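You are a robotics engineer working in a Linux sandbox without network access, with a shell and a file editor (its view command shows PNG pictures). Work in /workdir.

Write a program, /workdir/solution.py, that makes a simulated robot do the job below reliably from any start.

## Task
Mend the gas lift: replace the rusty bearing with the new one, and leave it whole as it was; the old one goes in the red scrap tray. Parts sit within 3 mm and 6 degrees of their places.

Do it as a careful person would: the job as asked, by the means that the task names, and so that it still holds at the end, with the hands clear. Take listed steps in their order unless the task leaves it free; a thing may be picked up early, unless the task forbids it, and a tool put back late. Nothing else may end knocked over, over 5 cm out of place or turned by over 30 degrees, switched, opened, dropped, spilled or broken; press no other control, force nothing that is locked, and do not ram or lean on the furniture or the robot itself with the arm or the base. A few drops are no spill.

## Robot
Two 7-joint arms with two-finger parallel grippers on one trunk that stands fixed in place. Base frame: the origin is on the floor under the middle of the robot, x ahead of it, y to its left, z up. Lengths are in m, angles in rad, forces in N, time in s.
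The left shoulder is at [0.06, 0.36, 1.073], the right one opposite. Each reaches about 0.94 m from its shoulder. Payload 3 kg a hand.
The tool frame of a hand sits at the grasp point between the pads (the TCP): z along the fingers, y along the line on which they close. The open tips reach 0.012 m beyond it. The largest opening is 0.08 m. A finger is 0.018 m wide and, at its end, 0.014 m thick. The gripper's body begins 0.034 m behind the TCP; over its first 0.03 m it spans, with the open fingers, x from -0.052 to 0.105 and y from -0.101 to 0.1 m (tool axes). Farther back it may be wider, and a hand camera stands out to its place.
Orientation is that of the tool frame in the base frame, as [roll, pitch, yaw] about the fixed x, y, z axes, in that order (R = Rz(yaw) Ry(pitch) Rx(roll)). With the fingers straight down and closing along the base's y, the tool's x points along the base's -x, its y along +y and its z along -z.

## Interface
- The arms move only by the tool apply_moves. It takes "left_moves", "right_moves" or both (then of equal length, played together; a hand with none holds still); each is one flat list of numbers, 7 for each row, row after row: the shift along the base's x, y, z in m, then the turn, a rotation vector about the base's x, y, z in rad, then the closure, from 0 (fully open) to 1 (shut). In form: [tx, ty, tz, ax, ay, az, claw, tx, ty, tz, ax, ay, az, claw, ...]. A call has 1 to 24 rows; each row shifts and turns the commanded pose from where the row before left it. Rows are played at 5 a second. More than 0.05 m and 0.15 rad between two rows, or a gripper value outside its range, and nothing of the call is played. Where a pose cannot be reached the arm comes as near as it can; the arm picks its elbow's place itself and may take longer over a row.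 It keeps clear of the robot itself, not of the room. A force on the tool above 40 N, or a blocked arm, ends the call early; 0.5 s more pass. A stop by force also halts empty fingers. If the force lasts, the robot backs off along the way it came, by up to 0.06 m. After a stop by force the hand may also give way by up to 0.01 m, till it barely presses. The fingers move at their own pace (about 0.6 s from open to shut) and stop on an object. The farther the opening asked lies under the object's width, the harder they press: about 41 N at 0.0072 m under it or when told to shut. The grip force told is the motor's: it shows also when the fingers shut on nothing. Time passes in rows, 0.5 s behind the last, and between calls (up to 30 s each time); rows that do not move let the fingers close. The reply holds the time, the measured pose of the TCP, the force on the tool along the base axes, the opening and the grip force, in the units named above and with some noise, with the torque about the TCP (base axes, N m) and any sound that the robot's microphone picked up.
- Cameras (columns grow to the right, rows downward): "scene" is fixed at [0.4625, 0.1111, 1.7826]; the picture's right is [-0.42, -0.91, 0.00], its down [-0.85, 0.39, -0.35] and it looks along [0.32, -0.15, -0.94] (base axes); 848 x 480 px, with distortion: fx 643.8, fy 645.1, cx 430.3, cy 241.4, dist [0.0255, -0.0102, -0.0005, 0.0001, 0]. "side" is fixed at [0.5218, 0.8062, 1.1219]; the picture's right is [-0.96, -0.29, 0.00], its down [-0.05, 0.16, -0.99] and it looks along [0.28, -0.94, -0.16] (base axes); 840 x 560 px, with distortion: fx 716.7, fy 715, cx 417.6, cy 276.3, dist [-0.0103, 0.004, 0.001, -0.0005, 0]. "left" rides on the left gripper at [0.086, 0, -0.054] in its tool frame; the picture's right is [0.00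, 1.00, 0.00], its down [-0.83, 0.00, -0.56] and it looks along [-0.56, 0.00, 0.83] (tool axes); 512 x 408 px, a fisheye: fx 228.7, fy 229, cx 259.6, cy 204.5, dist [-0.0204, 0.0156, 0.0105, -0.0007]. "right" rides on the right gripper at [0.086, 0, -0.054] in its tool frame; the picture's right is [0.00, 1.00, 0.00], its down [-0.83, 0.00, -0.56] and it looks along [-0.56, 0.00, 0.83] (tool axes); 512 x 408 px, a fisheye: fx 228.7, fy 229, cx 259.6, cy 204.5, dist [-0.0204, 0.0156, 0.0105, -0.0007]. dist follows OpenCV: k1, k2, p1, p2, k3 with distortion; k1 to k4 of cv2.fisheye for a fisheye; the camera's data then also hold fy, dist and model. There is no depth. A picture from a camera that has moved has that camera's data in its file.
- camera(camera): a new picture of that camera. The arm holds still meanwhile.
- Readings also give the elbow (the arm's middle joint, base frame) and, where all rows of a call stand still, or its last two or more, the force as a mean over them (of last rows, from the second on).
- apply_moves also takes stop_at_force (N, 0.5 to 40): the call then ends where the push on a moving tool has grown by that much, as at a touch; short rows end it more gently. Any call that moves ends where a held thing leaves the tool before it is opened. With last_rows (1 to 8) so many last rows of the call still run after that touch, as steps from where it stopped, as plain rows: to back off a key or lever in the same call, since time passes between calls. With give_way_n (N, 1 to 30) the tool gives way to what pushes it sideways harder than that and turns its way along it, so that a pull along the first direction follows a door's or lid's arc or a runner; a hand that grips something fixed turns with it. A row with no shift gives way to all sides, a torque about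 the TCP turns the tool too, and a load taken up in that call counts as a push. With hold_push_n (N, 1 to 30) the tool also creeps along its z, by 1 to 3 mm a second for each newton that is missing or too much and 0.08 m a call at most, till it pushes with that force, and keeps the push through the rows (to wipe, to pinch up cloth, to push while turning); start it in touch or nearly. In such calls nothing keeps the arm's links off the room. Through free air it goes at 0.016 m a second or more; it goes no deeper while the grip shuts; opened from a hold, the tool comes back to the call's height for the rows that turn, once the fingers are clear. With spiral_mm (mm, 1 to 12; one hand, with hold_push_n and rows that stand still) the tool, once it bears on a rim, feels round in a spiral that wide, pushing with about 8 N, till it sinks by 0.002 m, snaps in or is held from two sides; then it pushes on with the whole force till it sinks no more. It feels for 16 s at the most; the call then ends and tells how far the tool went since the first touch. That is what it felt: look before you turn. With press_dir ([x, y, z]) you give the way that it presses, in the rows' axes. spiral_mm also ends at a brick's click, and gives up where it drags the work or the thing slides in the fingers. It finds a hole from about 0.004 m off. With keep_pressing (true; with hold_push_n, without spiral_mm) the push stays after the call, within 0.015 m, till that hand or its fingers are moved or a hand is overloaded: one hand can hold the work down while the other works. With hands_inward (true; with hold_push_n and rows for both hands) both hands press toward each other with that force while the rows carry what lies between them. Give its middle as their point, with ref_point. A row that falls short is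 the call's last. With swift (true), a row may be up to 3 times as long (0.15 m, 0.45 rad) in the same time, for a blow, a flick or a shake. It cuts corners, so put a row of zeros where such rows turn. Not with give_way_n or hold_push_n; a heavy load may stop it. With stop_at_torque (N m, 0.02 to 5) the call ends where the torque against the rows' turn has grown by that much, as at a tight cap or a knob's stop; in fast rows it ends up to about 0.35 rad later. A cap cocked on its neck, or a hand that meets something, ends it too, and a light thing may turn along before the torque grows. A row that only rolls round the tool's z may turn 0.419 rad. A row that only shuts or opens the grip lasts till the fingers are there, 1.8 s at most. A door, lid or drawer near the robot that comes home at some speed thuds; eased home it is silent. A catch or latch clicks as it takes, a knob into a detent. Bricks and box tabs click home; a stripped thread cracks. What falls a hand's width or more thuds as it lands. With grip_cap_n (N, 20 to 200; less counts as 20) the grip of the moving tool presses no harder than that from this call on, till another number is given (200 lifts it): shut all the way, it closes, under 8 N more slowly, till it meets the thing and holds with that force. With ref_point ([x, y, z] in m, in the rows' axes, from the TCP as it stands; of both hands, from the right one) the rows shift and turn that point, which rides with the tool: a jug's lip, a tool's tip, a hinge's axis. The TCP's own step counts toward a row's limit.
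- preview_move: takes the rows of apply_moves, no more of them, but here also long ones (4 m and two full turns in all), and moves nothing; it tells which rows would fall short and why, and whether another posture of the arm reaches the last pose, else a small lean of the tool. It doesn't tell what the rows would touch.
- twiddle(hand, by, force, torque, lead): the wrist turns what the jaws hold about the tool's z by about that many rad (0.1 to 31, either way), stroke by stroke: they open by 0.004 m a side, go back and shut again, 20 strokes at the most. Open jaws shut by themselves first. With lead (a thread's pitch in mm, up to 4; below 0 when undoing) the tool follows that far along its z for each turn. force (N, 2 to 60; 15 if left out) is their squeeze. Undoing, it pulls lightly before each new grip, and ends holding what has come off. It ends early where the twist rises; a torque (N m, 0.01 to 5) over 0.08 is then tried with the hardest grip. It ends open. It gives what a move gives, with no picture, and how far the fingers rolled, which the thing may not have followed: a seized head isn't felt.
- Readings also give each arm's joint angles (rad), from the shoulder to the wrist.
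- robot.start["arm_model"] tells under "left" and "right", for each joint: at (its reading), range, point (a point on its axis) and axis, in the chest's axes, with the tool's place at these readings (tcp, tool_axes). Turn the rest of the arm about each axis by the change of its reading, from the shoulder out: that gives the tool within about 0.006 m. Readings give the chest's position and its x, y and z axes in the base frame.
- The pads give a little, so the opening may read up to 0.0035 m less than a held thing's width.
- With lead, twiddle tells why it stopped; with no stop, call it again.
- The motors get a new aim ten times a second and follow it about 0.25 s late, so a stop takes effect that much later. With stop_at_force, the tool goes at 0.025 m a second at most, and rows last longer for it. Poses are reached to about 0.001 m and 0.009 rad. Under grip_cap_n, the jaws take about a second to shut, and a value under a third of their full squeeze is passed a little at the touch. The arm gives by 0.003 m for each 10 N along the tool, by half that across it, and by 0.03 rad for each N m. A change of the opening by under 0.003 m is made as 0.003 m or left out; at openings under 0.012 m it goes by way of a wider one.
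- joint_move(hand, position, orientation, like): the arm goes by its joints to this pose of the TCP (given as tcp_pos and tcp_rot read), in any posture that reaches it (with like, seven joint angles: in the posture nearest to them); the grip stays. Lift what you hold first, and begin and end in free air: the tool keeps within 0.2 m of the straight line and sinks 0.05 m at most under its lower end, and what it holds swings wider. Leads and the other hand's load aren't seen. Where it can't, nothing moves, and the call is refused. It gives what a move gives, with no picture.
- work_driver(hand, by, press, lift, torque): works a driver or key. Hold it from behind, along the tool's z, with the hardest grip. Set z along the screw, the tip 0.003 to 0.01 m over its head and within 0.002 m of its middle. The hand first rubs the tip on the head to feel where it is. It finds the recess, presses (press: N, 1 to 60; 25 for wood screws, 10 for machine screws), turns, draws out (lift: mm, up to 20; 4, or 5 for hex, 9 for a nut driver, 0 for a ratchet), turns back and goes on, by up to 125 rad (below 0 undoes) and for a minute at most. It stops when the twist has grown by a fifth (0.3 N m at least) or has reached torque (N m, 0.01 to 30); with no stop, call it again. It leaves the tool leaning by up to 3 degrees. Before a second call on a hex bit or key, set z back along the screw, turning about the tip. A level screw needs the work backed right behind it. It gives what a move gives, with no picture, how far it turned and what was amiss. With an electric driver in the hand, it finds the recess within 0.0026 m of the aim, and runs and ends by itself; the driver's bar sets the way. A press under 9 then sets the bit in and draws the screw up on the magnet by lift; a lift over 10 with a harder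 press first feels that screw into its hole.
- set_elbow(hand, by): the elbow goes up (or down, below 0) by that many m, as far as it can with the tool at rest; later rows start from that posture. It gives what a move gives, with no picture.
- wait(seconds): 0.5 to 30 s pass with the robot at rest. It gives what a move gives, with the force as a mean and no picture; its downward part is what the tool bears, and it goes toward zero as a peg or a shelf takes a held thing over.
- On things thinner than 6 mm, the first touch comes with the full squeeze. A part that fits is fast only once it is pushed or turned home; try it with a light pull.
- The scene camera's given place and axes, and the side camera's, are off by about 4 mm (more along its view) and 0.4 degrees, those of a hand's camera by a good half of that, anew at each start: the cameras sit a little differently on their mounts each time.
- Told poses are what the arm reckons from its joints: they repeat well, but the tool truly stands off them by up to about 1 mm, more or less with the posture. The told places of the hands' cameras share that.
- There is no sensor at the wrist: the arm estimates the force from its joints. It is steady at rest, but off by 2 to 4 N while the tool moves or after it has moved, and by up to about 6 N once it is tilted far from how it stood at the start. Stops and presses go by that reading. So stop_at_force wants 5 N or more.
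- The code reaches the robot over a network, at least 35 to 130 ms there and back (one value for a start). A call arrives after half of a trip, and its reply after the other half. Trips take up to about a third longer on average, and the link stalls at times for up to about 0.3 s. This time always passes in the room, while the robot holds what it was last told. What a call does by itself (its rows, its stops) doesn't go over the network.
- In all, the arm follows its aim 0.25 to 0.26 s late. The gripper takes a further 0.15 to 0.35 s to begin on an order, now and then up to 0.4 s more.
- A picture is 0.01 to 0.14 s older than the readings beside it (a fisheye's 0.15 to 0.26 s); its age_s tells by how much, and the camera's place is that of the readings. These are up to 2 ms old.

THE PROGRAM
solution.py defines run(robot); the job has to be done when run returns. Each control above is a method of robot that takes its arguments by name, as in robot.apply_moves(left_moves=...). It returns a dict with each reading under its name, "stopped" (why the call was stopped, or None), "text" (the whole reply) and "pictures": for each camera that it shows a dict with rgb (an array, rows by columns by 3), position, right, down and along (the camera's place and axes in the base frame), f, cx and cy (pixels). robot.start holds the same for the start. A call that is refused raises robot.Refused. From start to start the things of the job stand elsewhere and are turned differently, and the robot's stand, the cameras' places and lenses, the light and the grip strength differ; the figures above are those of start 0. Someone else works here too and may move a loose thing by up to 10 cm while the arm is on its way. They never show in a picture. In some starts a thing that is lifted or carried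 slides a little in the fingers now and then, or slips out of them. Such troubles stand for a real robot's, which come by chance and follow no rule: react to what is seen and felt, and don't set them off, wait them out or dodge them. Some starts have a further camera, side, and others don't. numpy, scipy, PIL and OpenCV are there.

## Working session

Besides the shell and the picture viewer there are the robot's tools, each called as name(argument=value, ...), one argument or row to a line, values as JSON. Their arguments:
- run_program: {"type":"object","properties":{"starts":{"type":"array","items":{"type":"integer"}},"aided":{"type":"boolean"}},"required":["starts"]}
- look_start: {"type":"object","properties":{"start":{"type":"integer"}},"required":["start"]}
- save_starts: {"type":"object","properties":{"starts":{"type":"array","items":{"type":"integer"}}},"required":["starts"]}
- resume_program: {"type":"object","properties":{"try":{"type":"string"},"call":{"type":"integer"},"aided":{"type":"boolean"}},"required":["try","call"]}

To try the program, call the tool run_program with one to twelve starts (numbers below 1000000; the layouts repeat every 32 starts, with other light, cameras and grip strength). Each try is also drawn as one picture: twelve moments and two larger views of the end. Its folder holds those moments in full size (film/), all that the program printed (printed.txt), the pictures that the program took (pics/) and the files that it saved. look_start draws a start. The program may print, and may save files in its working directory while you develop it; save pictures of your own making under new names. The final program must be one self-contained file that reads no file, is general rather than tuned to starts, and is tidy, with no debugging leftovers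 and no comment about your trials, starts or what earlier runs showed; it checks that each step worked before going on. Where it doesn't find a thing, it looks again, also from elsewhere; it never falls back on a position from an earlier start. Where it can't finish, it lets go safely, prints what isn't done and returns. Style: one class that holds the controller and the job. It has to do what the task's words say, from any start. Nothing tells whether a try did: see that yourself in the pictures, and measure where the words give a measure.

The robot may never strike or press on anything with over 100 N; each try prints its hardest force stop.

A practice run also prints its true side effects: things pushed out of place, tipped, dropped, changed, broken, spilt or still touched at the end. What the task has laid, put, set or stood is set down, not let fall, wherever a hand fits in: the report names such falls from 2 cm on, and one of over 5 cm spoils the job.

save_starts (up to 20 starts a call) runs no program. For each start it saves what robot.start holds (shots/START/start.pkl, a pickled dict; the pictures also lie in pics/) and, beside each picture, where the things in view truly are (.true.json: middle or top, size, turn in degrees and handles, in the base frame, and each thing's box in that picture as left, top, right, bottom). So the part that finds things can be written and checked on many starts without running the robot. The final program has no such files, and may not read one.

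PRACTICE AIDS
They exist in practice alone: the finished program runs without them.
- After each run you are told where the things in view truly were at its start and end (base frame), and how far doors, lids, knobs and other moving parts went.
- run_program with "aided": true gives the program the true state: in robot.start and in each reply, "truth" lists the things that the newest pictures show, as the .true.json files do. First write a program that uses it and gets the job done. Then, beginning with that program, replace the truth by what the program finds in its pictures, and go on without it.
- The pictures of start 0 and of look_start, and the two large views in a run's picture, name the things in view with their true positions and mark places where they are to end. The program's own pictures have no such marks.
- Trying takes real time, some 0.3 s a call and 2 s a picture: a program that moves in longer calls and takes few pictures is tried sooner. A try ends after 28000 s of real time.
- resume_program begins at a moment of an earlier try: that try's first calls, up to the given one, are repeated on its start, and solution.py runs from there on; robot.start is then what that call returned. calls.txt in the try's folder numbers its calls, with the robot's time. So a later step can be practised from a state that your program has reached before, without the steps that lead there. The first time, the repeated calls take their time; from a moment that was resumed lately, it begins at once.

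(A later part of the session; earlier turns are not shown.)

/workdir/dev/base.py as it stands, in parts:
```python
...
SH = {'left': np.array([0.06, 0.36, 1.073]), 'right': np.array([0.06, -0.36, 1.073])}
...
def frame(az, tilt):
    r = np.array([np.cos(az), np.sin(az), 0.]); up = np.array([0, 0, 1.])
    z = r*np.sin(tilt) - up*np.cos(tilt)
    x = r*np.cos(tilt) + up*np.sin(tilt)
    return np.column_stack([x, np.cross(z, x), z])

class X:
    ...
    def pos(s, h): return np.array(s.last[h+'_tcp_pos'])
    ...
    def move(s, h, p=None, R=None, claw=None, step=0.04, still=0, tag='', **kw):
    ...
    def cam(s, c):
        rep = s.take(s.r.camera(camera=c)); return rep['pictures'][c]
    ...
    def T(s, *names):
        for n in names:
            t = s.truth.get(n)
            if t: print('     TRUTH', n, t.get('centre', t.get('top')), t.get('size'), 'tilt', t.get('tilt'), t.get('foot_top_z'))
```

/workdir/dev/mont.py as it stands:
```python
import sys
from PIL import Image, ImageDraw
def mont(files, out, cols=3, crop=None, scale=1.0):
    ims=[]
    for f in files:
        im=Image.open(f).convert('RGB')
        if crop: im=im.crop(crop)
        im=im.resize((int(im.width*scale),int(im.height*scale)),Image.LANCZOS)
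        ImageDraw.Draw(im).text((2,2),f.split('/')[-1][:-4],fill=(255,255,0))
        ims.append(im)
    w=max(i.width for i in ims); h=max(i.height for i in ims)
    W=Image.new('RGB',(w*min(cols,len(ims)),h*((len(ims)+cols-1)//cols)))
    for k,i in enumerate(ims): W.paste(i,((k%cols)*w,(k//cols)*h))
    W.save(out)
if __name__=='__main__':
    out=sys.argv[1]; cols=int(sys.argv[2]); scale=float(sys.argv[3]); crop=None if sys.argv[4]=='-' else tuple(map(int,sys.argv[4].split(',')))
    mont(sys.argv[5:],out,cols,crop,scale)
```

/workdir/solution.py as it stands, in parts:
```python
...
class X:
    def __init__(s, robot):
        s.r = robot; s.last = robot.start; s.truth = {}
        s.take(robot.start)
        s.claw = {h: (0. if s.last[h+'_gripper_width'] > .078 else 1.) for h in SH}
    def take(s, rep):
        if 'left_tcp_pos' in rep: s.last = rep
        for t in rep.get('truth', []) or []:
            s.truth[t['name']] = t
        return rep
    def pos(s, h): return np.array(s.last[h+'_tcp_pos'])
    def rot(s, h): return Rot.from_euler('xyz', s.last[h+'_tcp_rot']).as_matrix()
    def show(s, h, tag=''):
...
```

resume_program(
  try="runs/007_start0",
  call=69,
  aided=true,
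)

```text
start 0: the program ran to its end; ended at 280 s after 146 calls; force stops 0; side effects: lift clip is still touched; picture: runs/010_start0/film.png
truly, at the start (base frame, m): clamped gas cylinder middle [0.803, 0.082, 0.834], turned -70.0 degrees; new bearing middle [0.729, -0.057, 0.755], turned -92.0 degrees; lift column middle [0.803, 0.082, 0.851], turned -70.0 degrees; nylon washer middle [0.803, 0.082, 0.908], turned -70.0 degrees; retaining cap middle [0.803, 0.082, 0.921], turned -70.0 degrees; red scrap tray top [0.716, -0.176, 0.753], turned 166.0 degrees
truly, at the end (base frame, m): clamped gas cylinder middle [0.802, 0.082, 0.834], turned -70.0 degrees; rubber bumper middle [0.802, 0.082, 0.875], turned -71.0 degrees; brass spacer middle [0.802, 0.082, 0.885], turned -74.0 degrees; new bearing middle [0.799, -0.113, 0.755], turned -92.0 degrees; lift column middle [0.802, 0.082, 0.841], turned -65.0 degrees; nylon washer middle [0.802, 0.082, 0.898], turned -68.0 degrees; retaining cap middle [0.806, 0.081, 0.934], turned -70.0 degrees; rusty bearing middle [0.679, 0.0, 0.755], turned -69.0 degrees; red scrap tray top [0.716, -0.176, 0.753], turned 166.0 degrees; gas lift parts board middle [0.77, 0.054, 0.744], turned -92.0 degrees; leaflet middle [1.066, 0.067, 0.873], turned -91.0 degrees; scrap tray middle [0.716, -0.176, 0.76], turned 166.0 degrees
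5, -0.21] w 0.049 g 41.3 stop  []
  off 0 0 aimerr 0.5 -0.4 short 12.2 at -0.1 -0.1 [-2.3  3.5  0.7] True 0.0487
  off 1.5 0 aimerr -0.2 0.4 short 13.5 at 0.9 -0.1 [0.9 0.2 2. ] True 0.0487
  off 0 -1.5 aimerr -0.4 -0.0 short 60.6 at 0.2 -2.0 [1.5 2.1 3.8] True 0.0487
  off -2.5 0 aimerr -0.3 -0.3 short 13.1 at -1.6 0.4 [ 2.3 -1.1  0.8] True 0.0487
  off 0 2.5 aimerr 0.7 0.2 short 82.0 at 0.1 3.1 [ 2.  -2.1  2.1] True 0.0487
  off 3.5 0 aimerr 0.7 0.5 short 59.0 at 3.7 0.3 [ 0.3 -0.3 -0.2] True 0.0487
  off 0 5 aimerr -0.4 0.2 short 84.7 at -0.2 6.1 [-0.8  2.5  0. ] True 0.0487
     TRUTH lift column [0.801, 0.082, 0.983] [0.05, 0.05, 0.105] tilt 2 [0.929, 1.037]
put lift column t=208.8 [0.8036 0.082  0.9563] F [-0.6, -0.6, -3.0] T [0.13, -0.13, -0.23] w 0.0487 g 40.4 stop stopped in row 19 (left hand): the force on the tool changed by as much as was asked; the  []
     TRUTH lift column [0.802, 0.082, 0.841] [0.05, 0.05, 0.105] tilt 0 [0.789, 0.894]
shut washer t=217.6 [0.7487 0.2705 0.765 ] F [2.5, -0.4, 4.3] T [0.17, 0.16, -0.36] w 0.0307 g 41.0 stop  []
  off 0 0 aimerr 0.1 0.5 short 7.8 at 0.1 0.1 [ 2.5 -1.   1.1] True 0.0307
  off 1.5 0 aimerr 0.1 -0.2 short 12.1 at 1.2 -0.5 [-0.3 -0.8  1.8] True 0.0307
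  off 0 -1.5 aimerr -0.1 0.5 short 1.3 at 0.5 -0.1 [1.3 2.6 0.2] False 0.0307
  off -2.5 0 aimerr -0.1 0.0 short 12.9 at -1.4 0.3 [ 1.4 -0.1  1. ] True 0.0307
  off 0 2.5 aimerr 0.0 -0.0 short 0.6 at 0.8 0.8 [-0.3 -3.2  1. ] False 0.0307
  off 3.5 0 aimerr 0.2 -0.3 short 14.0 at 4.0 -0.0 [ 0.4 -0.6 -0.4] True 0.0307
     TRUTH nylon washer [0.802, 0.082, 0.93] [0.032, 0.03, 0.008] tilt 1 [0.926, 0.935]
put nylon washer t=245.3 [0.8024 0.0819 0.9159] F [4.1, 0.3, 4.4] T [0.1, -0.03, -0.22] w 0.0307 g 41.1 stop  []
     TRUTH nylon washer [0.802, 0.082, 0.898] [0.032, 0.03, 0.008] tilt 0 [0.894, 0.902]
shut cap t=254.8 [0.6805 0.2705 0.7647] F [-0.2, -0.1, 0.7] T [0.1, 0.04, -0.06] w 0.0199 g 40.4 stop  []
  off 0 0 aimerr -0.0 -0.2 short 4.3 at 0.3 0.2 [1.  1.4 0.4] True 0.0199
  off 1.5 0 aimerr -0.1 -0.1 short 8.9 at 1.3 0.7 [-0.8  2.4  2.5] True 0.0199
  off 0 -1.5 aimerr 0.2 0.7 short 8.1 at -0.0 -0.5 [ 0.9 -0.8  2.3] True 0.0199
  off -2.5 0 aimerr 0.0 -0.2 short 6.6 at -0.4 0.5 [ 2.1 -2.  -1.9] True 0.0199
  off 0 2.5 aimerr 0.3 -0.2 short 7.9 at 0.2 1.0 [ 0.3 -1.7  1.4] True 0.0199
  off 3.5 0 aimerr 0.2 0.2 short 10.4 at 3.5 -0.2 [1.  0.9 0. ] True 0.0199
     TRUTH retaining cap [0.806, 0.081, 0.934] [0.021, 0.02, 0.016] tilt 1 [0.925, 0.942]
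```

```bash
cd /workdir; head -n 14 runs/010_start0/printed.txt | cut -c1-200; sed -n 70,92p runs/010_start0/calls.txt | tr '\n' ';'; ls runs/010_start0/pics | grep png | tr '\n' ' '; L=($(ls runs/010_start0/pics/*_left.png | head -n 6)); python3 dev/mont.py v/a.png 3 1.0 - ${L[@]}
```

```text
shut rusty t=88.0 [0.8028 0.0823 0.9025] F [-0.9, -1.1, 4.1] T [0.26, 0.04, -0.11] w 0.0259 g 40.5 stop  []
down t=94.2 [ 0.6809 -0.0006  0.7645] F [0.0, -1.2, 0.5] T [0.29, 0.05, -0.05] w 0.0259 g 41.5 stop stopped in row 5 (left hand): the force on the tool changed by as much as was asked; the c []
shut new t=103.7 [ 0.7288 -0.0562  0.7641] F [2.0, 1.3, 2.0] T [-0.03, 0.36, -0.23] w 0.0 g 31.6 stop  []
  off 0 0 aimerr 0.6 0.4 short 15.5 at -0.9 0.2 [ 0.4 -0.9 -1.6] True 0.0
  off 1.5 0 aimerr -0.0 -0.3 short 16.1 at 1.3 -0.1 [-1.6 -1.7 -0.2] True 0.0
  off 0 -1.5 aimerr -0.1 0.2 short 15.7 at -0.2 -1.1 [-2.6 -0.3 -0.1] True 0.0
  off -2.5 0 aimerr 0.3 -0.2 short 15.2 at -1.9 -0.2 [-2.   0.8  1.9] True 0.0
  off 0 2.5 aimerr -0.0 0.2 short 15.7 at 0.0 2.5 [-0.6  0.   1.3] True 0.0
  off 3.5 0 aimerr -0.4 0.1 short 16.0 at 3.0 0.7 [-0.1  0.4  1.5] True 0.0
     TRUTH new bearing [0.799, -0.113, 0.755] [0.027, 0.026, 0.012] tilt 0 [0.749, 0.761]
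put new bearing t=129.8 [0.8029 0.0815 0.9339] F [0.0, -0.5, 0.8] T [0.31, 0.16, -0.12] w 0.0 g 31.4 stop stopped in row 5 (left hand): the force on the tool changed by as much as was asked; the c []
     TRUTH new bearing [0.799, -0.113, 0.755] [0.027, 0.026, 0.012] tilt 0 [0.749, 0.761]
shut col t=138.6 [0.8301 0.2704 0.8433] F [-1.5, -0.2, 1.2] T [0.17, 0.05, -0.21] w 0.049 g 41.3 stop  []
  off 0 0 aimerr 0.5 -0.4 short 12.2 at -0.1 -0.1 [-2.3  3.5  0.7] True 0.0487
70 83.9 s apply_moves;71 84.7 s apply_moves;72 84.8 s camera;73 86.2 s apply_moves;74 88.0 s apply_moves;75 89.2 s apply_moves;76 89.3 s camera;77 90.7 s apply_moves;78 92.5 s apply_moves;79 94.2 s apply_moves;80 95.8 s apply_moves;81 96.8 s apply_moves;82 96.9 s camera;83 98.3 s apply_moves;84 99.3 s apply_moves;85 100.7 s apply_moves;86 100.8 s camera;87 102.0 s apply_moves;88 103.7 s apply_moves;89 106.3 s apply_moves;90 106.4 s camera;91 107.8 s apply_moves;92 107.9 s camera;088_left.png 091_left.png 096_left.png 103_left.png 108_left.png 113_left.png 115_left.png 138_left.png 143_left.png 146_left.png 151_left.png 153_left.png 185_left.png 189_left.png 193_left.png 197_left.png 199_left.png 221_left.png 225_left.png 229_left.png 233_left.png 235_left.png 
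```

View /workdir/v/a.png

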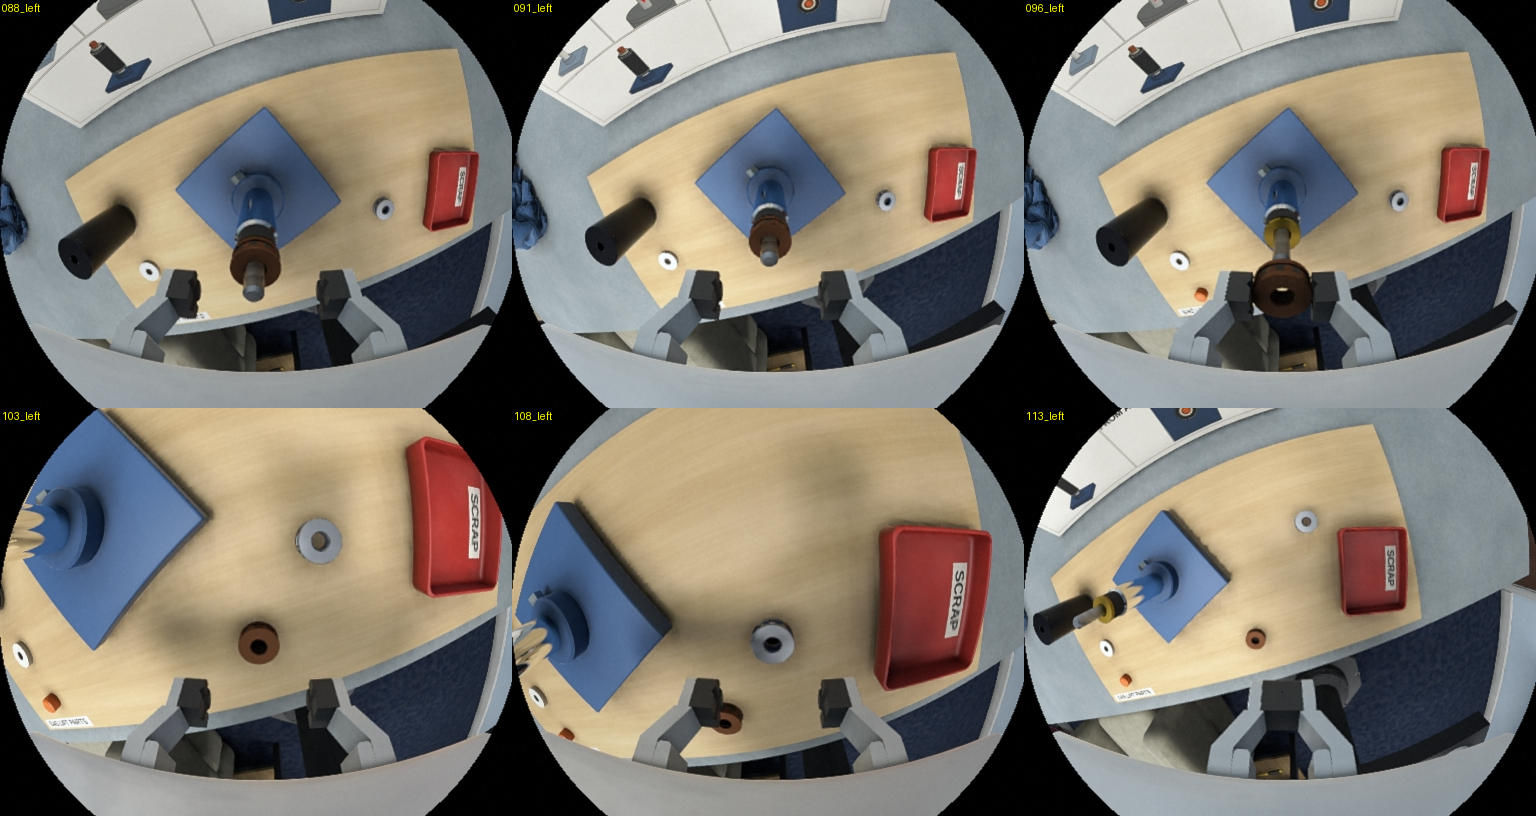

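```bash
cd /workdir; cat > dev/e8.py <<'EOF'
def run(robot):
    s = X(robot); h = 'left'; Z = np.array([0, 0, 1.]); s.claw[h] = 1
    c = np.array([0.8025, 0.082, 0])
    az = np.arctan2(*(c - SH[h])[[1, 0]]); th = np.radians(15)
    R = frame(az, th); low = 0.012*np.cos(th)+0.009*np.sin(th)
    ex = np.array([np.cos(az), np.sin(az), 0]); ey = np.cross(Z, ex)
    def op(w): return max(0, 1-(w+0.02)/0.08)
    def take(name, xy, ztip, lift, width):
        s.move(h, [*xy, max(s.pos(h)[2], 0.96)], R, claw=op(width))
        s.move(h, [*xy, ztip+low], R, step=0.03)
        s.move(h, claw=1, still=2)
        s.move(h, [*xy, lift], step=0.02); s.move(h, c+Z*lift, R)
    def st(z1):
        e = s.pos(h)-c
        return 't %.0f short %.1f at %.1f %.1f F %s' % (s.last['time_s'], (s.pos(h)[2]-z1)*1000, e@ex*1000, e@ey*1000, s.last['left_wrist_force'])
    def probe(name, z0, z1, offs):
        for dx, dy in offs:
            q = c + ex*dx/1000 + ey*dy/1000
            s.move(h, s.pos(h) + Z*(z0-s.pos(h)[2]), step=0.01)
            s.move(h, q + Z*z0, R)
            r = s.move(h, q + Z*(z1-0.004), R, stop_at_force=6, step=0.004)
            print(name, 'off', dx, dy, st(z1))
            for k in range(3):
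                if s.pos(h)[2] < z1+0.002: break
                r = s.take(robot.apply_moves(left_moves=([0.]*6+[1.])*3, hold_push_n=8, spiral_mm=4, press_dir=[0, 0, -1]))
                print('    spiral', st(z1), [x[:170] for x in r['text'].split('\n') if not x.startswith(('left_','right_','chest','time','left j','right j'))])
            s.cam('side'); s.T(name)
    def leave(width):
        s.move(h, claw=op(width), still=2); s.move(h, c + Z*0.96, R)
    probe('rusty bearing', 0.942, 0.901, [(2, 0), (-3, 1), (0, 0)]); leave(0.026)
    take('col', (0.8303, 0.2703), 0.830, 1.025, 0.05)
    probe('lift column', 1.025, 0.894, [(2.5, 0), (-3, 2), (0, 0)]); leave(0.05)
    take('washer', (0.7485, 0.27), 0.7503, 0.96, 0.03)
    probe('nylon washer', 0.942, 0.919, [(2.5, 0), (0, 0)]); leave(0.03)
    take('cap', (0.68, 0.27), 0.7505, 0.96, 0.02)
    s.move(h, c + Z*0.942, R)
    s.move(h, c + Z*0.925, R, stop_at_force=6, step=0.003, tag='cap touch')
    for i in range(9):
        s.move(h, s.pos(h) - Z*0.003, still=2, tag='press')
        if s.last['left_wrist_force'][2] > 33: break
    s.cam('side'); s.T('retaining cap')
EOF
cat dev/base.py dev/e8.py > solution.py
```

```text
(no output)
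```

resume_program(
  try="runs/010_start0",
  call=76,
  aided=true,
)

```text
start 0: the program ran to its end; ended at 232 s after 73 calls; force stops 0; side effects: lift clip is still touched; picture: runs/011_start0/film.png
truly, at the start (base frame, m): clamped gas cylinder middle [0.803, 0.082, 0.834], turned -70.0 degrees; new bearing middle [0.729, -0.057, 0.755], turned -92.0 degrees; lift column middle [0.803, 0.082, 0.851], turned -70.0 degrees; nylon washer middle [0.803, 0.082, 0.908], turned -70.0 degrees; retaining cap middle [0.803, 0.082, 0.921], turned -70.0 degrees; red scrap tray top [0.716, -0.176, 0.753], turned 166.0 degrees
truly, at the end (base frame, m): clamped gas cylinder middle [0.803, 0.082, 0.834], turned -70.0 degrees; rubber bumper middle [0.803, 0.082, 0.875], turned -68.0 degrees; brass spacer middle [0.803, 0.082, 0.885], turned -68.0 degrees; new bearing middle [0.73, -0.057, 0.755], turned -92.0 degrees; lift column middle [0.803, 0.082, 0.851], turned -65.0 degrees; nylon washer middle [0.803, 0.082, 0.908], turned -68.0 degrees; retaining cap middle [0.803, 0.082, 0.921], turned -70.0 degrees; rusty bearing middle [0.803, 0.082, 0.893], turned -61.0 degrees; red scrap tray top [0.716, -0.176, 0.753], turned 166.0 degrees; gas lift parts board middle [0.77, 0.054, 0.744], turned -92.0 degrees; leaflet middle [1.066, 0.067, 0.873], turned -91.0 degrees; scrap tray middle [0.716, -0.176, 0.76], turned 166.0 degrees
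ured one']
     TRUTH lift column [0.803, 0.082, 0.851] [0.05, 0.05, 0.105] tilt 1 [0.798, 0.904]
lift column off -3 2 t 158 short 99.7 at -2.3 2.1 F [-0.4, 0.6, -0.4]
    spiral t 168 short 19.7 at -1.0 0.3 F [1.2, -0.4, -1.7] ['the left tool went since the first touch: [0.0012, -0.0023, -0.0801]']
    spiral t 171 short -0.6 at -0.5 -0.2 F [0.2, -1.0, 1.2] ['the left tool went since the first touch: [0.0, -0.0004, -0.0161]', 'stopped in row 3 (left hand): it sank and bears again, or is held from two sides; the commanded pose is now the measured one']
     TRUTH lift column [0.802, 0.082, 0.851] [0.05, 0.05, 0.105] tilt 0 [0.799, 0.904]
lift column off 0 0 t 183 short -0.4 at 0.2 -0.3 F [0.8, -0.5, 1.7]
     TRUTH lift column [0.803, 0.082, 0.851] [0.05, 0.05, 0.105] tilt 0 [0.799, 0.904]
nylon washer off 2.5 0 t 199 short 15.5 at 1.9 0.3 F [1.2, -0.3, 2.2]
    spiral t 202 short -0.2 at -0.0 0.1 F [-0.5, 0.2, 1.4] ['the left tool went since the first touch: [-0.0012, 0.0006, -0.0149]', 'stopped in row 3 (left hand): it sank and bears again, or is held from two sides; the commanded pose is now the measured one']
     TRUTH nylon washer [0.803, 0.082, 0.908] [0.032, 0.03, 0.008] tilt 0 [0.904, 0.912]
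nylon washer off 0 0 t 207 short 0.1 at 0.3 0.0 F [-0.1, -1.1, 3.0]
     TRUTH nylon washer [0.803, 0.082, 0.908] [0.032, 0.03, 0.008] tilt 0 [0.904, 0.912]
cap touch t=222.2 [0.8026 0.0822 0.9288] F [-0.1, -1.7, 1.6] T [0.32, 0.04, 0.03] w 0.0199 g 41.0 stop stopped in row 6 (left hand): the force on the tool changed by as much as was asked; the c []
press t=223.4 [0.8029 0.082  0.9287] F [-0.5, -1.0, 5.7] T [0.3, 0.03, 0.03] w 0.0199 g 40.5 stop  []
press t=224.7 [0.803  0.0821 0.9285] F [-1.3, -0.7, 9.9] T [0.28, 0.06, 0.04] w 0.0199 g 41.1 stop  []
press t=225.9 [0.803  0.0821 0.9285] F [-0.8, -1.0, 14.2] T [0.29, 0.08, 0.0] w 0.0199 g 41.3 stop  []
press t=227.1 [0.803  0.0821 0.9284] F [-2.3, -0.3, 18.5] T [0.32, 0.12, 0.01] w 0.0199 g 40.8 stop  []
press t=228.3 [0.803  0.082  0.9283] F [-4.1, 0.6, 22.6] T [0.31, 0.13, 0.01] w 0.0199 g 41.3 stop  []
press t=229.5 [0.8031 0.0823 0.9275] F [-6.5, 2.3, 26.1] T [0.34, 0.12, 0.01] w 0.0199 g 41.1 stop  ['heard: snap']
press t=230.7 [0.8031 0.0823 0.9274] F [-9.4, 3.5, 29.9] T [0.36, 0.13, 0.02] w 0.0199 g 41.1 stop  []
press t=232.0 [0.8031 0.0823 0.9274] F [-9.0, 2.8, 34.1] T [0.42, 0.1, -0.1] w 0.0199 g 41.1 stop  []
     TRUTH retaining cap [0.803, 0.082, 0.921] [0.021, 0.02, 0.016] tilt 0 [0.913, 0.929]
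```

```bash
cd /workdir; head -n 13 runs/011_start0/printed.txt | cut -c1-330
```

```text
rusty bearing off 2 0 t 92 short 32.8 at 1.8 0.3 F [1.5, 0.8, 0.4]
    spiral t 97 short 1.4 at 0.9 0.7 F [-0.5, 0.5, 4.4] ['the left tool went since the first touch: [0.0, 0.0004, -0.0193]', 'stopped in row 3 (left hand): it sank and bears again, or is held from two sides; the commanded pose is now the measured one']
     TRUTH rusty bearing [0.803, 0.083, 0.893] [0.027, 0.026, 0.012] tilt 1 [0.887, 0.9]
rusty bearing off -3 1 t 101 short 34.2 at -1.9 1.0 F [-1.0, 1.0, 2.2]
    spiral t 106 short 0.8 at 0.8 0.7 F [0.6, -0.3, 1.5] ['the left tool went since the first touch: [0.0028, -0.001, -0.0334]', 'stopped in row 3 (left hand): it sank and bears again, or is held from two sides; the commanded pose is now the measured one']
     TRUTH rusty bearing [0.803, 0.083, 0.893] [0.027, 0.026, 0.012] tilt 0 [0.887, 0.899]
rusty bearing off 0 0 t 111 short 19.1 at 0.7 0.2 F [1.6, 0.0, 0.5]
    spiral t 118 short 0.6 at 1.3 0.6 F [0.1, -0.6, 1.1] ['the left tool went since the first touch: [0.0009, 0.0001, -0.0006]', 'stopped in row 3 (left hand): it sank and bears again, or is held from two sides; the commanded pose is now the measured one']
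     TRUTH rusty bearing [0.803, 0.082, 0.893] [0.027, 0.026, 0.012] tilt 0 [0.887, 0.899]
lift column off 2.5 0 t 134 short 97.2 at 2.0 0.2 F [-1.4, -0.7, -2.1]
    spiral t 146 short 18.3 at 2.1 0.3 F [-3.1, 2.4, 1.4] []
    spiral t 151 short -0.4 at -0.2 0.8 F [0.2, -0.1, -0.6] ['the left tool went since the first touch: [-0.0017, 0.0012, -0.0179]', 'stopped in row 3 (left hand): it sank and bears again, or is held from two sides; the commanded pose is now the measured one']
     TRUTH lift column [0.803, 0.082, 0.851] [0.05, 0.05, 0.105] tilt 1 [0.798, 0.904]
```

```bash
cd /workdir; df -h . | tail -1; cat > dev/core.py <<'EOF'
"""Mend the gas lift: strip it, swap the bearing, and build it up again."""
from collections import namedtuple

import cv2
import numpy as np
from scipy.optimize import least_squares
from scipy.spatial.transform import Rotation

# Sizes are in m. "seat" is the height of a part's underside over the board when it is on the
# rod; "tips" is how far over that underside the fingertips take it.
Part = namedtuple("Part", "name radius height seat tips")
CAP = Part("cap", 0.010, 0.016, 0.164, 0.0008)
WASHER = Part("washer", 0.015, 0.008, 0.155, 0.0008)
COLUMN = Part("column", 0.025, 0.105, 0.050, 0.080)
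OLD = Part("rusty bearing", 0.013, 0.012, 0.138, 0.0015)
NEW = Part("new bearing", 0.013, 0.012, 0.138, 0.0012)
ROD_TOP = 0.171
BOARD = np.array([0.60, 0.29, 0.009])
BASE = np.array([0.13, 0.13, 0.020])
TRAY = np.array([0.11, 0.09, 0.022])
TRAY_FLOOR = 0.004

UP = np.array([0.0, 0.0, 1.0])
SIDE = {"left": 1, "right": -1}
MAX_OPENING = 0.08
TILTS = np.radians([15, 22, 29])
HOVER = 0.055

Lie = namedtuple("Lie", "centre axis")
Grip = namedtuple("Grip", "part offset")


class Trouble(Exception):
    """A step went wrong in a way that another attempt may mend."""


class Stuck(Exception):
    """The job cannot go on."""


def level(angle):
    return np.array([np.cos(angle), np.sin(angle), 0.0])


def unit(vector):
    return vector / np.linalg.norm(vector)


def tool_axes(yaw, tilt):
    """Tool frame with the camera on the side of `yaw` and the fingers leaning that way by `tilt`."""
    x = level(yaw) * np.cos(tilt) + UP * np.sin(tilt)
    z = level(yaw) * np.sin(tilt) - UP * np.cos(tilt)
    return np.column_stack([x, np.cross(z, x), z])


def tip_drop(tilt):
    """How far the lowest edge of the fingertips lies under the TCP."""
    return 0.012 * np.cos(tilt) + 0.009 * abs(np.sin(tilt))


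def raised(pose, by):
    return pose + [0, 0, by, 0, 0]


class GasLiftMender:
    """Poses are arrays of [x, y, z, yaw, tilt]; see tool_axes."""

    def __init__(self, robot):
        self.robot = robot
        self.now = robot.start
        self.heard = ""
        self.aim = {h: (self.tcp(h), self.axes(h)) for h in SIDE}
        self.pose = {h: np.r_[self.tcp(h), SIDE[h] * np.pi, 0.0] for h in SIDE}
        self.claw = {h: 0.0 for h in SIDE}
        self.grip = {h: None for h in SIDE}
        chest = np.array(robot.start["chest position"])
        self.shoulder = {h: chest + robot.start["arm_model"][h]["point"][0] for h in SIDE}
        self.main = None
        self.floor = None
        self.rod = None
        self.base_yaw = None
        self.board = None
        self.tray = None
        self.stack = [OLD, COLUMN, WASHER, CAP]
        self.loose = {}

    # ---- arms ----

    def tcp(self, hand):
        return np.array(self.now[hand + "_tcp_pos"])

    def axes(self, hand):
        return Rotation.from_euler("xyz", self.now[hand + "_tcp_rot"]).as_matrix()

    def opening(self, hand):
        return self.now[hand + "_gripper_width"]

    def play(self, hand, steps, **options):
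        rows = [float(v) for step in steps for v in (*step, self.claw[hand])]
        self.now = self.robot.apply_moves(**{hand + "_moves": rows}, **options)
        self.heard += " ".join(l for l in self.now["text"].splitlines() if l.startswith("heard"))
        return self.now["stopped"] or ""

    def go(self, hand, goal, step=0.03, touch=None):
        """Moves straight to a pose. With `touch` (N) it ends at a contact and then returns True."""
        start = self.pose[hand].copy()
        change = goal - start
        count = int(max(1, np.ceil(np.linalg.norm(change[:3]) / step), np.ceil(np.linalg.norm(change[3:]) / 0.12)))
        path = [start + change * (i + 1) / count for i in range(count)]
        options = {"stop_at_force": touch} if touch else {}
        for first in range(0, count, 24):
            steps = []
            for pose in path[first:first + 24]:
                place, axes = pose[:3], tool_axes(*pose[3:])
                turn = Rotation.from_matrix(axes @ self.aim[hand][1].T).as_rotvec()
                steps.append((*(place - self.aim[hand][0]), *turn))
                self.aim[hand], self.pose[hand] = (place, axes), pose
            stopped = self.play(hand, steps, **options)
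            if stopped:
                done = (self.tcp(hand) - start[:3]) @ change[:3] / max(change[:3] @ change[:3], 1e-9)
                self.pose[hand] = start + change * np.clip(done, 0, 1)
                if "on the row's line" in stopped:
                    self.aim[hand] = (self.pose[hand][:3], self.aim[hand][1])
                    return True
                self.take_measured_aim(hand)
                raise Trouble(stopped)
        return False

    def take_measured_aim(self, hand):
        self.aim[hand] = (self.tcp(hand), self.axes(hand))
        self.pose[hand] = np.r_[self.tcp(hand), self.pose[hand][3:]]

    def set_opening(self, hand, width):
        self.claw[hand] = float(np.clip(1 - width / MAX_OPENING, 0, 1))
        self.play(hand, [np.zeros(6)] * 2)

    def pause(self, seconds):
        self.now = self.robot.wait(seconds=seconds)

    # ---- reach and clearance ----

    def bearing_to(self, hand, place):
        offset = place[:2] - self.shoulder[hand][:2]
        return np.arctan2(offset[1], offset[0])

    def wrist(self, hand, pose):
        along = tool_axes(*pose[3:])[:, 2]
        behind = pose[:3] - 0.207 * along
        inward = self.shoulder[hand] - behind
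        return behind + 0.088 * unit(inward - (inward @ along) * along)

    def reaches(self, hand, pose):
        return np.linalg.norm(self.wrist(hand, pose) - self.shoulder[hand]) < 0.70

    @staticmethod
    def box_points(centre, yaw, size, solid):
        xs, ys = (np.linspace(-s / 2, s / 2, int(s / 0.008) + 2) for s in size[:2])
        grid = np.array([(x, y) for x in xs for y in ys if solid or x in xs[[0, -1]] or y in ys[[0, -1]]])
        flat = centre + np.outer(grid[:, 0], level(yaw)) + np.outer(grid[:, 1], level(yaw + np.pi / 2))
        return np.vstack([flat + UP * size[2] * share for share in (0.5, 1.0)])

    @staticmethod
    def cylinder_points(centre, axis, radius, height):
        across = unit(np.cross(axis, [0.6, 0.3, 0.2]))
        angles = np.linspace(0, 2 * np.pi, 16, endpoint=False)
        ring = radius * (np.outer(np.cos(angles), across) + np.outer(np.sin(angles), np.cross(axis, across)))
        ring = np.vstack([ring, np.zeros(3)])
        return np.vstack([centre + ring + axis * s for s in np.linspace(-height / 2, height / 2, int(height / 0.01) + 2)])

    def obstacles(self, but=None):
        """Points on everything that stands on the table."""
        foot = np.r_[self.rod, self.floor]
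        clouds = [self.box_points(foot, self.base_yaw, BASE, True),
                  self.cylinder_points(foot + UP * 0.03, UP, 0.035, 0.02),
                  self.cylinder_points(foot + UP * 0.085, UP, 0.014, 0.106),
                  self.cylinder_points(foot + UP * (ROD_TOP - 0.02), UP, 0.005, 0.04),
                  self.box_points(np.r_[self.tray[:2], self.floor], self.tray[2], TRAY, False)]
        lies = {**self.loose, **{part: self.seated(part) for part in self.stack}}
        clouds += [self.cylinder_points(*lie, part.radius, part.height) for part, lie in lies.items() if part is not but]
        sideways, away = level(self.board[2]), level(self.board[2] - np.pi / 2)
        leaflet = np.r_[self.board[:2], self.floor] + away * (BOARD[1] / 2 + 0.04)
        clouds.append([leaflet + sideways * s + (UP + away * 0.45) * z
                       for s in np.arange(-0.3, 0.31, 0.02) for z in np.arange(0, 0.27, 0.02)])
        return np.vstack(clouds)

    def seated(self, part):
        return Lie(np.r_[self.rod, self.floor + part.seat + part.height / 2], UP)

    def clearance(self, hand, pose, width, points):
        """Least distance from the points to the hand, its wrist and its load."""
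        local = (points - pose[:3]) @ tool_axes(*pose[3:])
        local[:, 1] = abs(local[:, 1])
        half = width / 2
        boxes = [([-0.009, half, -0.008], [0.009, half + 0.015, 0.012]),
                 ([-0.011, half, -0.036], [0.011, half + 0.027, -0.008]),
                 ([-0.030, -1, -0.125], [0.030, 0.103, -0.034]),
                 ([-0.052, -1, -0.085], [0.105, 0.022, -0.034]),
                 ([-0.055, -1, -0.300], [0.055, 0.055, -0.100])]
        gaps = [np.linalg.norm(local - np.clip(local, low, high), axis=1).min() for low, high in boxes]
        wrist = points - self.wrist(hand, pose)
        gaps.append(np.hypot(np.maximum(np.hypot(wrist[:, 0], wrist[:, 1]) - 0.06, 0), np.minimum(wrist[:, 2], 0)).min() - 0.07)
        return min(gaps)

    def stances(self, hand, place, tilts=TILTS):
        """The hand's yaws and tilts for work at a place, the most natural first."""
        rolls = np.radians(np.r_[0, 15, -15, 30:271:15])
        ahead = self.bearing_to(hand, place)
        return [(ahead + SIDE[hand] * roll, tilt) for roll in rolls for tilt in tilts]

    def work_pose(self, hand, place, part, points, tilts=TILTS, margin=0.008):
        """A clear pose in which the hand holds `part` with its underside at `place`, or None."""
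        width = min(2 * part.radius + 0.016, MAX_OPENING)
        for yaw, tilt in self.stances(hand, place, tilts):
            pose = np.r_[place + UP * (part.tips + tip_drop(tilt)), yaw, tilt]
            if self.reaches(hand, pose) and self.clearance(hand, pose, width, points) > margin:
                return pose
        return None

    def rod_pose(self, part, tilt):
        place = np.r_[self.rod, self.floor + part.seat + part.tips + tip_drop(tilt)]
        return np.r_[place, self.bearing_to(self.main, place), tilt]

    def rod_tilts(self):
        """The tilts at which the main hand can lift the column off the rod."""
        return [t for t in TILTS if self.reaches(self.main, raised(self.rod_pose(COLUMN, t), ROD_TOP - COLUMN.seat + 0.015))]

    def travel(self, hand, goal):
        """Goes up as far as need be, across, and down to a pose in free air."""
        points = self.obstacles()
        start, grip = self.pose[hand], self.grip[hand]
        count = int(np.linalg.norm((goal - start)[:2]) / 0.015 + abs(goal[3] - start[3]) / 0.15) + 2
        height = max(start[2], goal[2])
        while height < self.floor + 0.3:
            way = [np.r_[p[:2], height, p[3:]] for p in np.linspace(start, goal, count)]
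            if all(self.passes(hand, pose, grip, points) for pose in way):
                break
            height += 0.01
        for pose in (np.r_[start[:2], height, start[3:]], np.r_[goal[:2], height, goal[3:]], goal):
            if np.abs(pose - self.pose[hand]).max() > 1e-4:
                self.go(hand, pose)
        if np.linalg.norm(self.tcp(hand) - goal[:3]) > 0.005:
            raise Trouble(f"the {hand} arm fell short")

    def passes(self, hand, pose, grip, points):
        if grip:
            load = points - (pose[:3] + grip.offset @ tool_axes(*pose[3:]).T)
            near = np.hypot(load[:, 0], load[:, 1]) < grip.part.radius + 0.02
            if (load[near, 2] > -grip.part.height / 2 - 0.012).any():
                return False
        return self.clearance(hand, pose, self.opening(hand), points) > 0.012

    def rest(self, hand):
        """Takes a hand up and out to its own side, clear of the other one and of the scene camera's view."""
        place = self.shoulder[hand] + [0.36, SIDE[hand] * 0.08, 0.02]
        goal = np.r_[place, self.bearing_to(hand, place), TILTS[0]]
        if np.abs(goal - self.pose[hand]).max() > 0.01:
            self.go(hand, np.r_[self.pose[hand][:2], max(self.pose[hand][2], goal[2] - 0.08), self.pose[hand][3:]], step=0.045)
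            self.go(hand, goal, step=0.045)

    def use(self, hand):
        for other in SIDE:
            if other != hand:
                self.rest(other)

    def free_spots(self, part, near):
        """Places on the board with room for a part, the nearest to a point first."""
        grid = np.array([(a, b) for a in np.arange(-0.26, 0.261, 0.01) for b in np.arange(-0.10, 0.101, 0.01)])
        spots = np.r_[self.board[:2], self.floor] + np.outer(grid[:, 0], level(self.board[2])) + np.outer(grid[:, 1], level(self.board[2] + np.pi / 2))
        points = np.vstack([self.obstacles(but=part), np.r_[self.tray[:2], self.floor]])
        room = np.array([np.linalg.norm(points[:, :2] - s[:2], axis=1).min() for s in spots])
        spots = spots[room > part.radius + 0.035]
        return spots[np.argsort(np.linalg.norm(spots[:, :2] - near[:2], axis=1))]

    def choose_spot(self, part, near, users):
        """A free spot that each (hand, tilts) of `users` can work at; gives the first user's pose."""
        points = self.obstacles(but=part)
        for margin in (0.025, 0.008):
            for spot in self.free_spots(part, near):
                poses = []
                for hand, tilts in users:
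                    poses.append(self.work_pose(hand, spot, part, points, tilts, margin))
                    if poses[-1] is None or abs(poses[-1][3] - self.bearing_to(hand, spot)) > 0.01 / margin:
                        break
                else:
                    return spot, poses[0]
        raise Stuck(f"there is no free spot for the {part.name}")

    # ---- handling ----

    def shut_on(self, hand, part, lie):
        self.set_opening(hand, 0)
        if not -0.0035 < self.opening(hand) - 2 * part.radius < 0.0025:
            raise Trouble(f"the fingers did not meet the {part.name}")
        self.grip[hand] = Grip(part, (lie.centre - self.tcp(hand)) @ self.axes(hand))
        self.check_grip(hand, standing=True)

    def let_go(self, hand):
        self.set_opening(hand, self.opening(hand) + 0.014)
        self.grip[hand] = None

    def pose_for(self, hand, place, yaw, tilt):
        """The pose that brings the held part's underside to a place."""
        part, offset = self.grip[hand]
        return np.r_[place + UP * part.height / 2 - tool_axes(yaw, tilt) @ offset, yaw, tilt]

    def take_off(self, part):
        """Draws the topmost part off the rod."""
        hand = self.main
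        self.use(hand)
        pose = self.rod_pose(part, self.rod_tilts()[0])
        clear = ROD_TOP + 0.015 - part.seat
        self.claw[hand] = 1 - min(2 * part.radius + 0.022, MAX_OPENING) / MAX_OPENING
        self.travel(hand, raised(pose, max(ROD_TOP + 0.025 - part.seat - part.tips, 0.04)))
        self.check_stack(hand)
        pose = self.rod_pose(part, pose[4])
        self.go(hand, pose, step=0.005, touch=6)
        if self.tcp(hand)[2] > pose[2] + 0.003:
            raise Trouble(f"the hand met something over the {part.name}")
        self.shut_on(hand, part, self.seated(part))
        self.stack.remove(part)
        self.go(hand, raised(pose, max(clear, 0.035)), step=0.004 if part is CAP else 0.01)
        if self.tcp(hand)[2] < pose[2] + clear - 0.005:
            raise Trouble(f"the {part.name} did not come off")

    def pick_up(self, part, hands):
        """Takes a loose part with the first of the (hand, tilts) that can get at it; gives that hand."""
        for _ in range(4):
            lie = self.loose[part]
            place = lie.centre - UP * part.height / 2
            points = self.obstacles(but=part)
            options = [(hand, self.work_pose(hand, place, part, points, tilts, margin)) for margin in (0.015, 0.003) for hand, tilts in hands]
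            hand, pose = next((o for o in options if o[1] is not None), (None, None))
            if hand is None:
                raise Stuck(f"no hand can get at the {part.name}")
            self.use(hand)
            self.claw[hand] = 1 - min(2 * part.radius + 0.016, MAX_OPENING) / MAX_OPENING
            self.travel(hand, raised(pose, HOVER + part.height - part.tips - 0.012))
            self.find_loose(part, hand)
            shift = self.loose[part].centre - lie.centre
            if np.linalg.norm(shift) < 0.008:
                break
        else:
            raise Trouble(f"the {part.name} is not found at one place")
        pose[:3] += shift
        self.go(hand, np.r_[pose[:2], self.pose[hand][2:]])
        self.go(hand, pose, step=0.005, touch=6)
        if self.tcp(hand)[2] > pose[2] + 0.003:
            raise Trouble(f"the hand met something over the {part.name}")
        self.shut_on(hand, part, self.loose[part])
        del self.loose[part]
        self.go(hand, raised(pose, 0.025), step=0.01)
        return hand

    def set_down(self, hand, place, yaw):
        part = self.grip[hand].part
        pose = self.pose_for(hand, place, yaw, self.pose[hand][4])
        self.travel(hand, raised(pose, 0.035))
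        self.go(hand, raised(pose, -0.006), step=0.004, touch=5)
        if self.tcp(hand)[2] > pose[2] + 0.012:
            raise Trouble(f"something is in the way of the {part.name}")
        self.let_go(hand)
        self.loose[part] = Lie(place + UP * part.height / 2, UP)
        self.go(hand, raised(pose, HOVER + part.height - part.tips - 0.012))
        self.find_loose(part, hand)

    def put_on(self):
        """Threads the held part onto the rod, down to its seat."""
        hand = self.main
        part = self.grip[hand].part
        seat = np.r_[self.rod, self.floor + part.seat]
        stance = self.bearing_to(hand, seat), self.pose[hand][4]
        self.travel(hand, raised(self.pose_for(hand, seat, *stance), ROD_TOP + 0.02 - part.seat))
        self.check_grip(hand, standing=False)
        pose = self.pose_for(hand, seat, *stance)
        self.go(hand, np.r_[pose[:2], self.pose[hand][2:]])
        self.go(hand, raised(pose, -0.005), step=0.004, touch=6)
        for _ in range(4):
            if self.tcp(hand)[2] < pose[2] + 0.0025:
                break
            stopped = self.play(hand, [np.zeros(6)] * 3, hold_push_n=8, spiral_mm=4, press_dir=[0, 0, -1])
            self.take_measured_aim(hand)
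            if "left the tool" in stopped:
                raise Trouble(stopped)
        else:
            raise Trouble(f"the {part.name} does not go onto the rod")
        if part is CAP:
            self.press_home(hand)
        self.let_go(hand)
        self.stack.append(part)
        self.go(hand, raised(pose, max(ROD_TOP + 0.025 - part.seat - part.tips, 0.04)), step=0.015)
        self.check_stack(hand)

    def press_home(self, hand):
        self.heard = ""
        start = self.pose[hand]
        for _ in range(14):
            self.go(hand, raised(self.pose[hand], -0.002))
            if "snap" in self.heard or self.now[hand + "_wrist_force"][2] > 36:
                break
        self.go(hand, start, step=0.005)

    # ---- the job ----

    def other(self):
        return next(h for h in SIDE if h != self.main)

    def park(self, part):
        self.take_off(part)
        hand = self.main
        aside = np.r_[self.rod, self.floor] + level(self.board[2]) * SIDE[hand] * 0.15
        spot, pose = self.choose_spot(part, aside, [(hand, [self.pose[hand][4]])])
        self.set_down(hand, spot, pose[3])

    def hand_over(self, hand, taker, tilts):
        part = self.grip[hand].part
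        between = np.r_[self.rod, self.floor] - level(self.board[2]) * SIDE[self.main] * 0.1 - [0.05, 0, 0]
        spot, pose = self.choose_spot(part, between, [(hand, [self.pose[hand][4]]), (taker, tilts)])
        self.set_down(hand, spot, pose[3])

    def scrap(self, part):
        if part in self.stack:
            self.take_off(part)
            hand = self.main
        else:
            hand = self.pick_up(part, [(self.other(), TILTS), (self.main, TILTS)])
        for _ in range(3):
            place = np.r_[self.tray[:2], self.floor + TRAY_FLOOR]
            pose = self.work_pose(hand, place, part, self.obstacles(), [self.pose[hand][4]], 0.003)
            if pose is not None:
                return self.set_down(hand, place, pose[3])
            taker = next(h for h in SIDE if h != hand)
            self.hand_over(hand, taker, TILTS[:1])
            hand = self.pick_up(part, [(taker, [t for t in TILTS if self.work_pose(taker, place, part, self.obstacles(), [t], 0.003) is not None])])

    def fit(self, part):
        for _ in range(3):
            hand = self.pick_up(part, [(self.main, self.rod_tilts()), (self.other(), TILTS)])
            if hand == self.main:
                return self.put_on()
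            self.hand_over(hand, self.main, self.rod_tilts()[:1])

    def run(self):
        self.survey()
        steps = [(self.park, CAP), (self.park, WASHER), (self.park, COLUMN), (self.scrap, OLD),
                 (self.fit, NEW), (self.fit, COLUMN), (self.fit, WASHER), (self.fit, CAP)]
        for step, part in steps:
            for _ in range(4):
                try:
                    step(part)
                    break
                except Trouble as trouble:
                    print(f"{part.name}: {trouble}")
                    if self.recover(step, part):
                        break
        for hand in SIDE:
            self.rest(hand)
EOF
cat > dev/aid1.py <<'EOF'

import pickle, time
NAMES = {CAP: 'retaining cap', WASHER: 'nylon washer', COLUMN: 'lift column', OLD: 'rusty bearing', NEW: 'new bearing'}
class Aided(GasLiftMender):
    def __init__(self, robot):
        super().__init__(robot); self.truth = {}; self.log = []; self.note(robot.start)
    def note(self, rep):
        for t in rep.get('truth') or []: self.truth[t['name']] = t
    def shot(self, cam, tag, part=None):
        rep = self.robot.camera(camera=cam); self.note(rep); p = dict(rep['pictures'][cam])
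        p['png'] = cv2.imencode('.png', p.pop('rgb'))[1]
        self.log.append(dict(cam=cam, tag=tag, part=part and part.name, pic=p, truth=dict(self.truth), seen=[t['name'] for t in rep['truth']], now={k: v for k, v in self.now.items() if k not in ('pictures', 'truth', 'arm_model')}, grip={h: g and (g.part.name, g.offset) for h, g in self.grip.items()}, stack=[q.name for q in self.stack], floor=self.floor))
    def play(self, hand, steps, **o):
        r = super().play(hand, steps, **o)
        heard = [l for l in self.now['text'].splitlines() if l.startswith('heard')]
        if heard or 'spiral_mm' in o or (r and "row's line" not in r): print('   t=%.0f' % self.now['time_s'], hand, self.tcp(hand), 'F', self.now[hand+'_wrist_force'], heard, 'SPIRAL' if 'spiral_mm' in o else '', r[:100])
        return r
    def survey(self):
        self.floor = 0.749
        for h in SIDE: self.rest(h)
        self.shot('scene', 'survey')
        T = self.truth; self.rod = np.array(T['clamped gas cylinder']['centre'][:2]); self.base_yaw = np.radians(T['clamped gas cylinder']['yaw'])
        self.main = 'left'; h = 'left'
        az = self.bearing_to(h, self.rod)
        self.go(h, np.r_[np.r_[self.rod, 1.03] - 0.07*level(az), az, TILTS[0]], step=0.045)
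        self.shot(h, 'overview')
        b = T['gas lift parts board']; self.board = np.r_[b['centre'][:2], np.radians(b['yaw']+180)]
        self.tray = np.r_[T['red scrap tray']['top'][:2], np.radians(T['red scrap tray']['yaw'])]
        self.loose[NEW] = Lie(np.array(T['new bearing']['centre']), UP)
        print('board', self.board, 'leaflet', T.get('leaflet', {}).get('centre'), T.get('leaflet', {}).get('yaw'))
    def check_stack(self, hand): self.shot(hand, 'stack')
    def check_grip(self, hand, standing):
        part = self.grip[hand].part
        self.shot(hand, 'grip0' if standing else 'grip1', part)
        t = self.truth[NAMES[part]]
        d = (np.array(t['centre']) - self.tcp(hand)) @ self.axes(hand) - self.grip[hand].offset
        if np.abs(d).max() > 0.0015 or t['tilt'] > 1: print('   GRIP', part.name, standing, (d*1000).round(1), 'tilt', t['tilt'])
    def find_loose(self, part, hand):
        self.shot(hand, 'loose', part)
        t = self.truth[NAMES[part]]
        if np.linalg.norm(t['centre'] - self.loose.get(part, Lie(np.zeros(3), UP)).centre) > 0.004 or t['tilt']: print('   LOOSE', part.name, t['centre'], 'was', self.loose.get(part, [None])[0], 'tilt', t['tilt'])
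        self.loose[part] = Lie(np.array(t['centre']), UP)
        t = self.truth['red scrap tray']
        if np.linalg.norm(self.tray[:2] - t['top'][:2]) > 0.003: print('   TRAY moved', t['top'])
        self.tray = np.r_[t['top'][:2], np.radians(t['yaw'])]
    def recover(self, step, part):
        self.pause(2)
        for h in SIDE:
            if self.grip[h] and self.opening(h) > 0.01: raise Stuck('holding')
            self.grip[h] = None
            if self.pose[h][0] > 0.5:
                self.set_opening(h, 2*part.radius+0.016); self.go(h, np.r_[self.pose[h][:2], 1.0, self.pose[h][3:]]); self.shot(h, 'recover', part); self.rest(h)
        self.shot('scene', 'recover', part)
        t = self.truth[NAMES[part]]; c = np.array(t['centre']); print('   AFTER', part.name, c, 'tilt', t['tilt'], 'from rod', np.linalg.norm(c[:2]-self.rod).round(3))
        if np.linalg.norm(c - self.seated(part).centre) < 0.003:
            if part not in self.stack: self.stack.append(part)
            return step == self.fit
        if t['tilt'] > 3: raise Stuck('lying')
        self.loose[part] = Lie(c, UP)
        return step == self.park

def run(robot):
    m = Aided(robot)
    try: m.run(); print('DONE', m.now['time_s'], time.process_time())
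    except Stuck as e: print('STUCK', e)
    finally: pickle.dump(m.log, open('log.pkl', 'wb'))
EOF
cat dev/core.py dev/aid1.py > solution.py
```

```text
/dev/vda        252G  1.6G   80G   2% /
```

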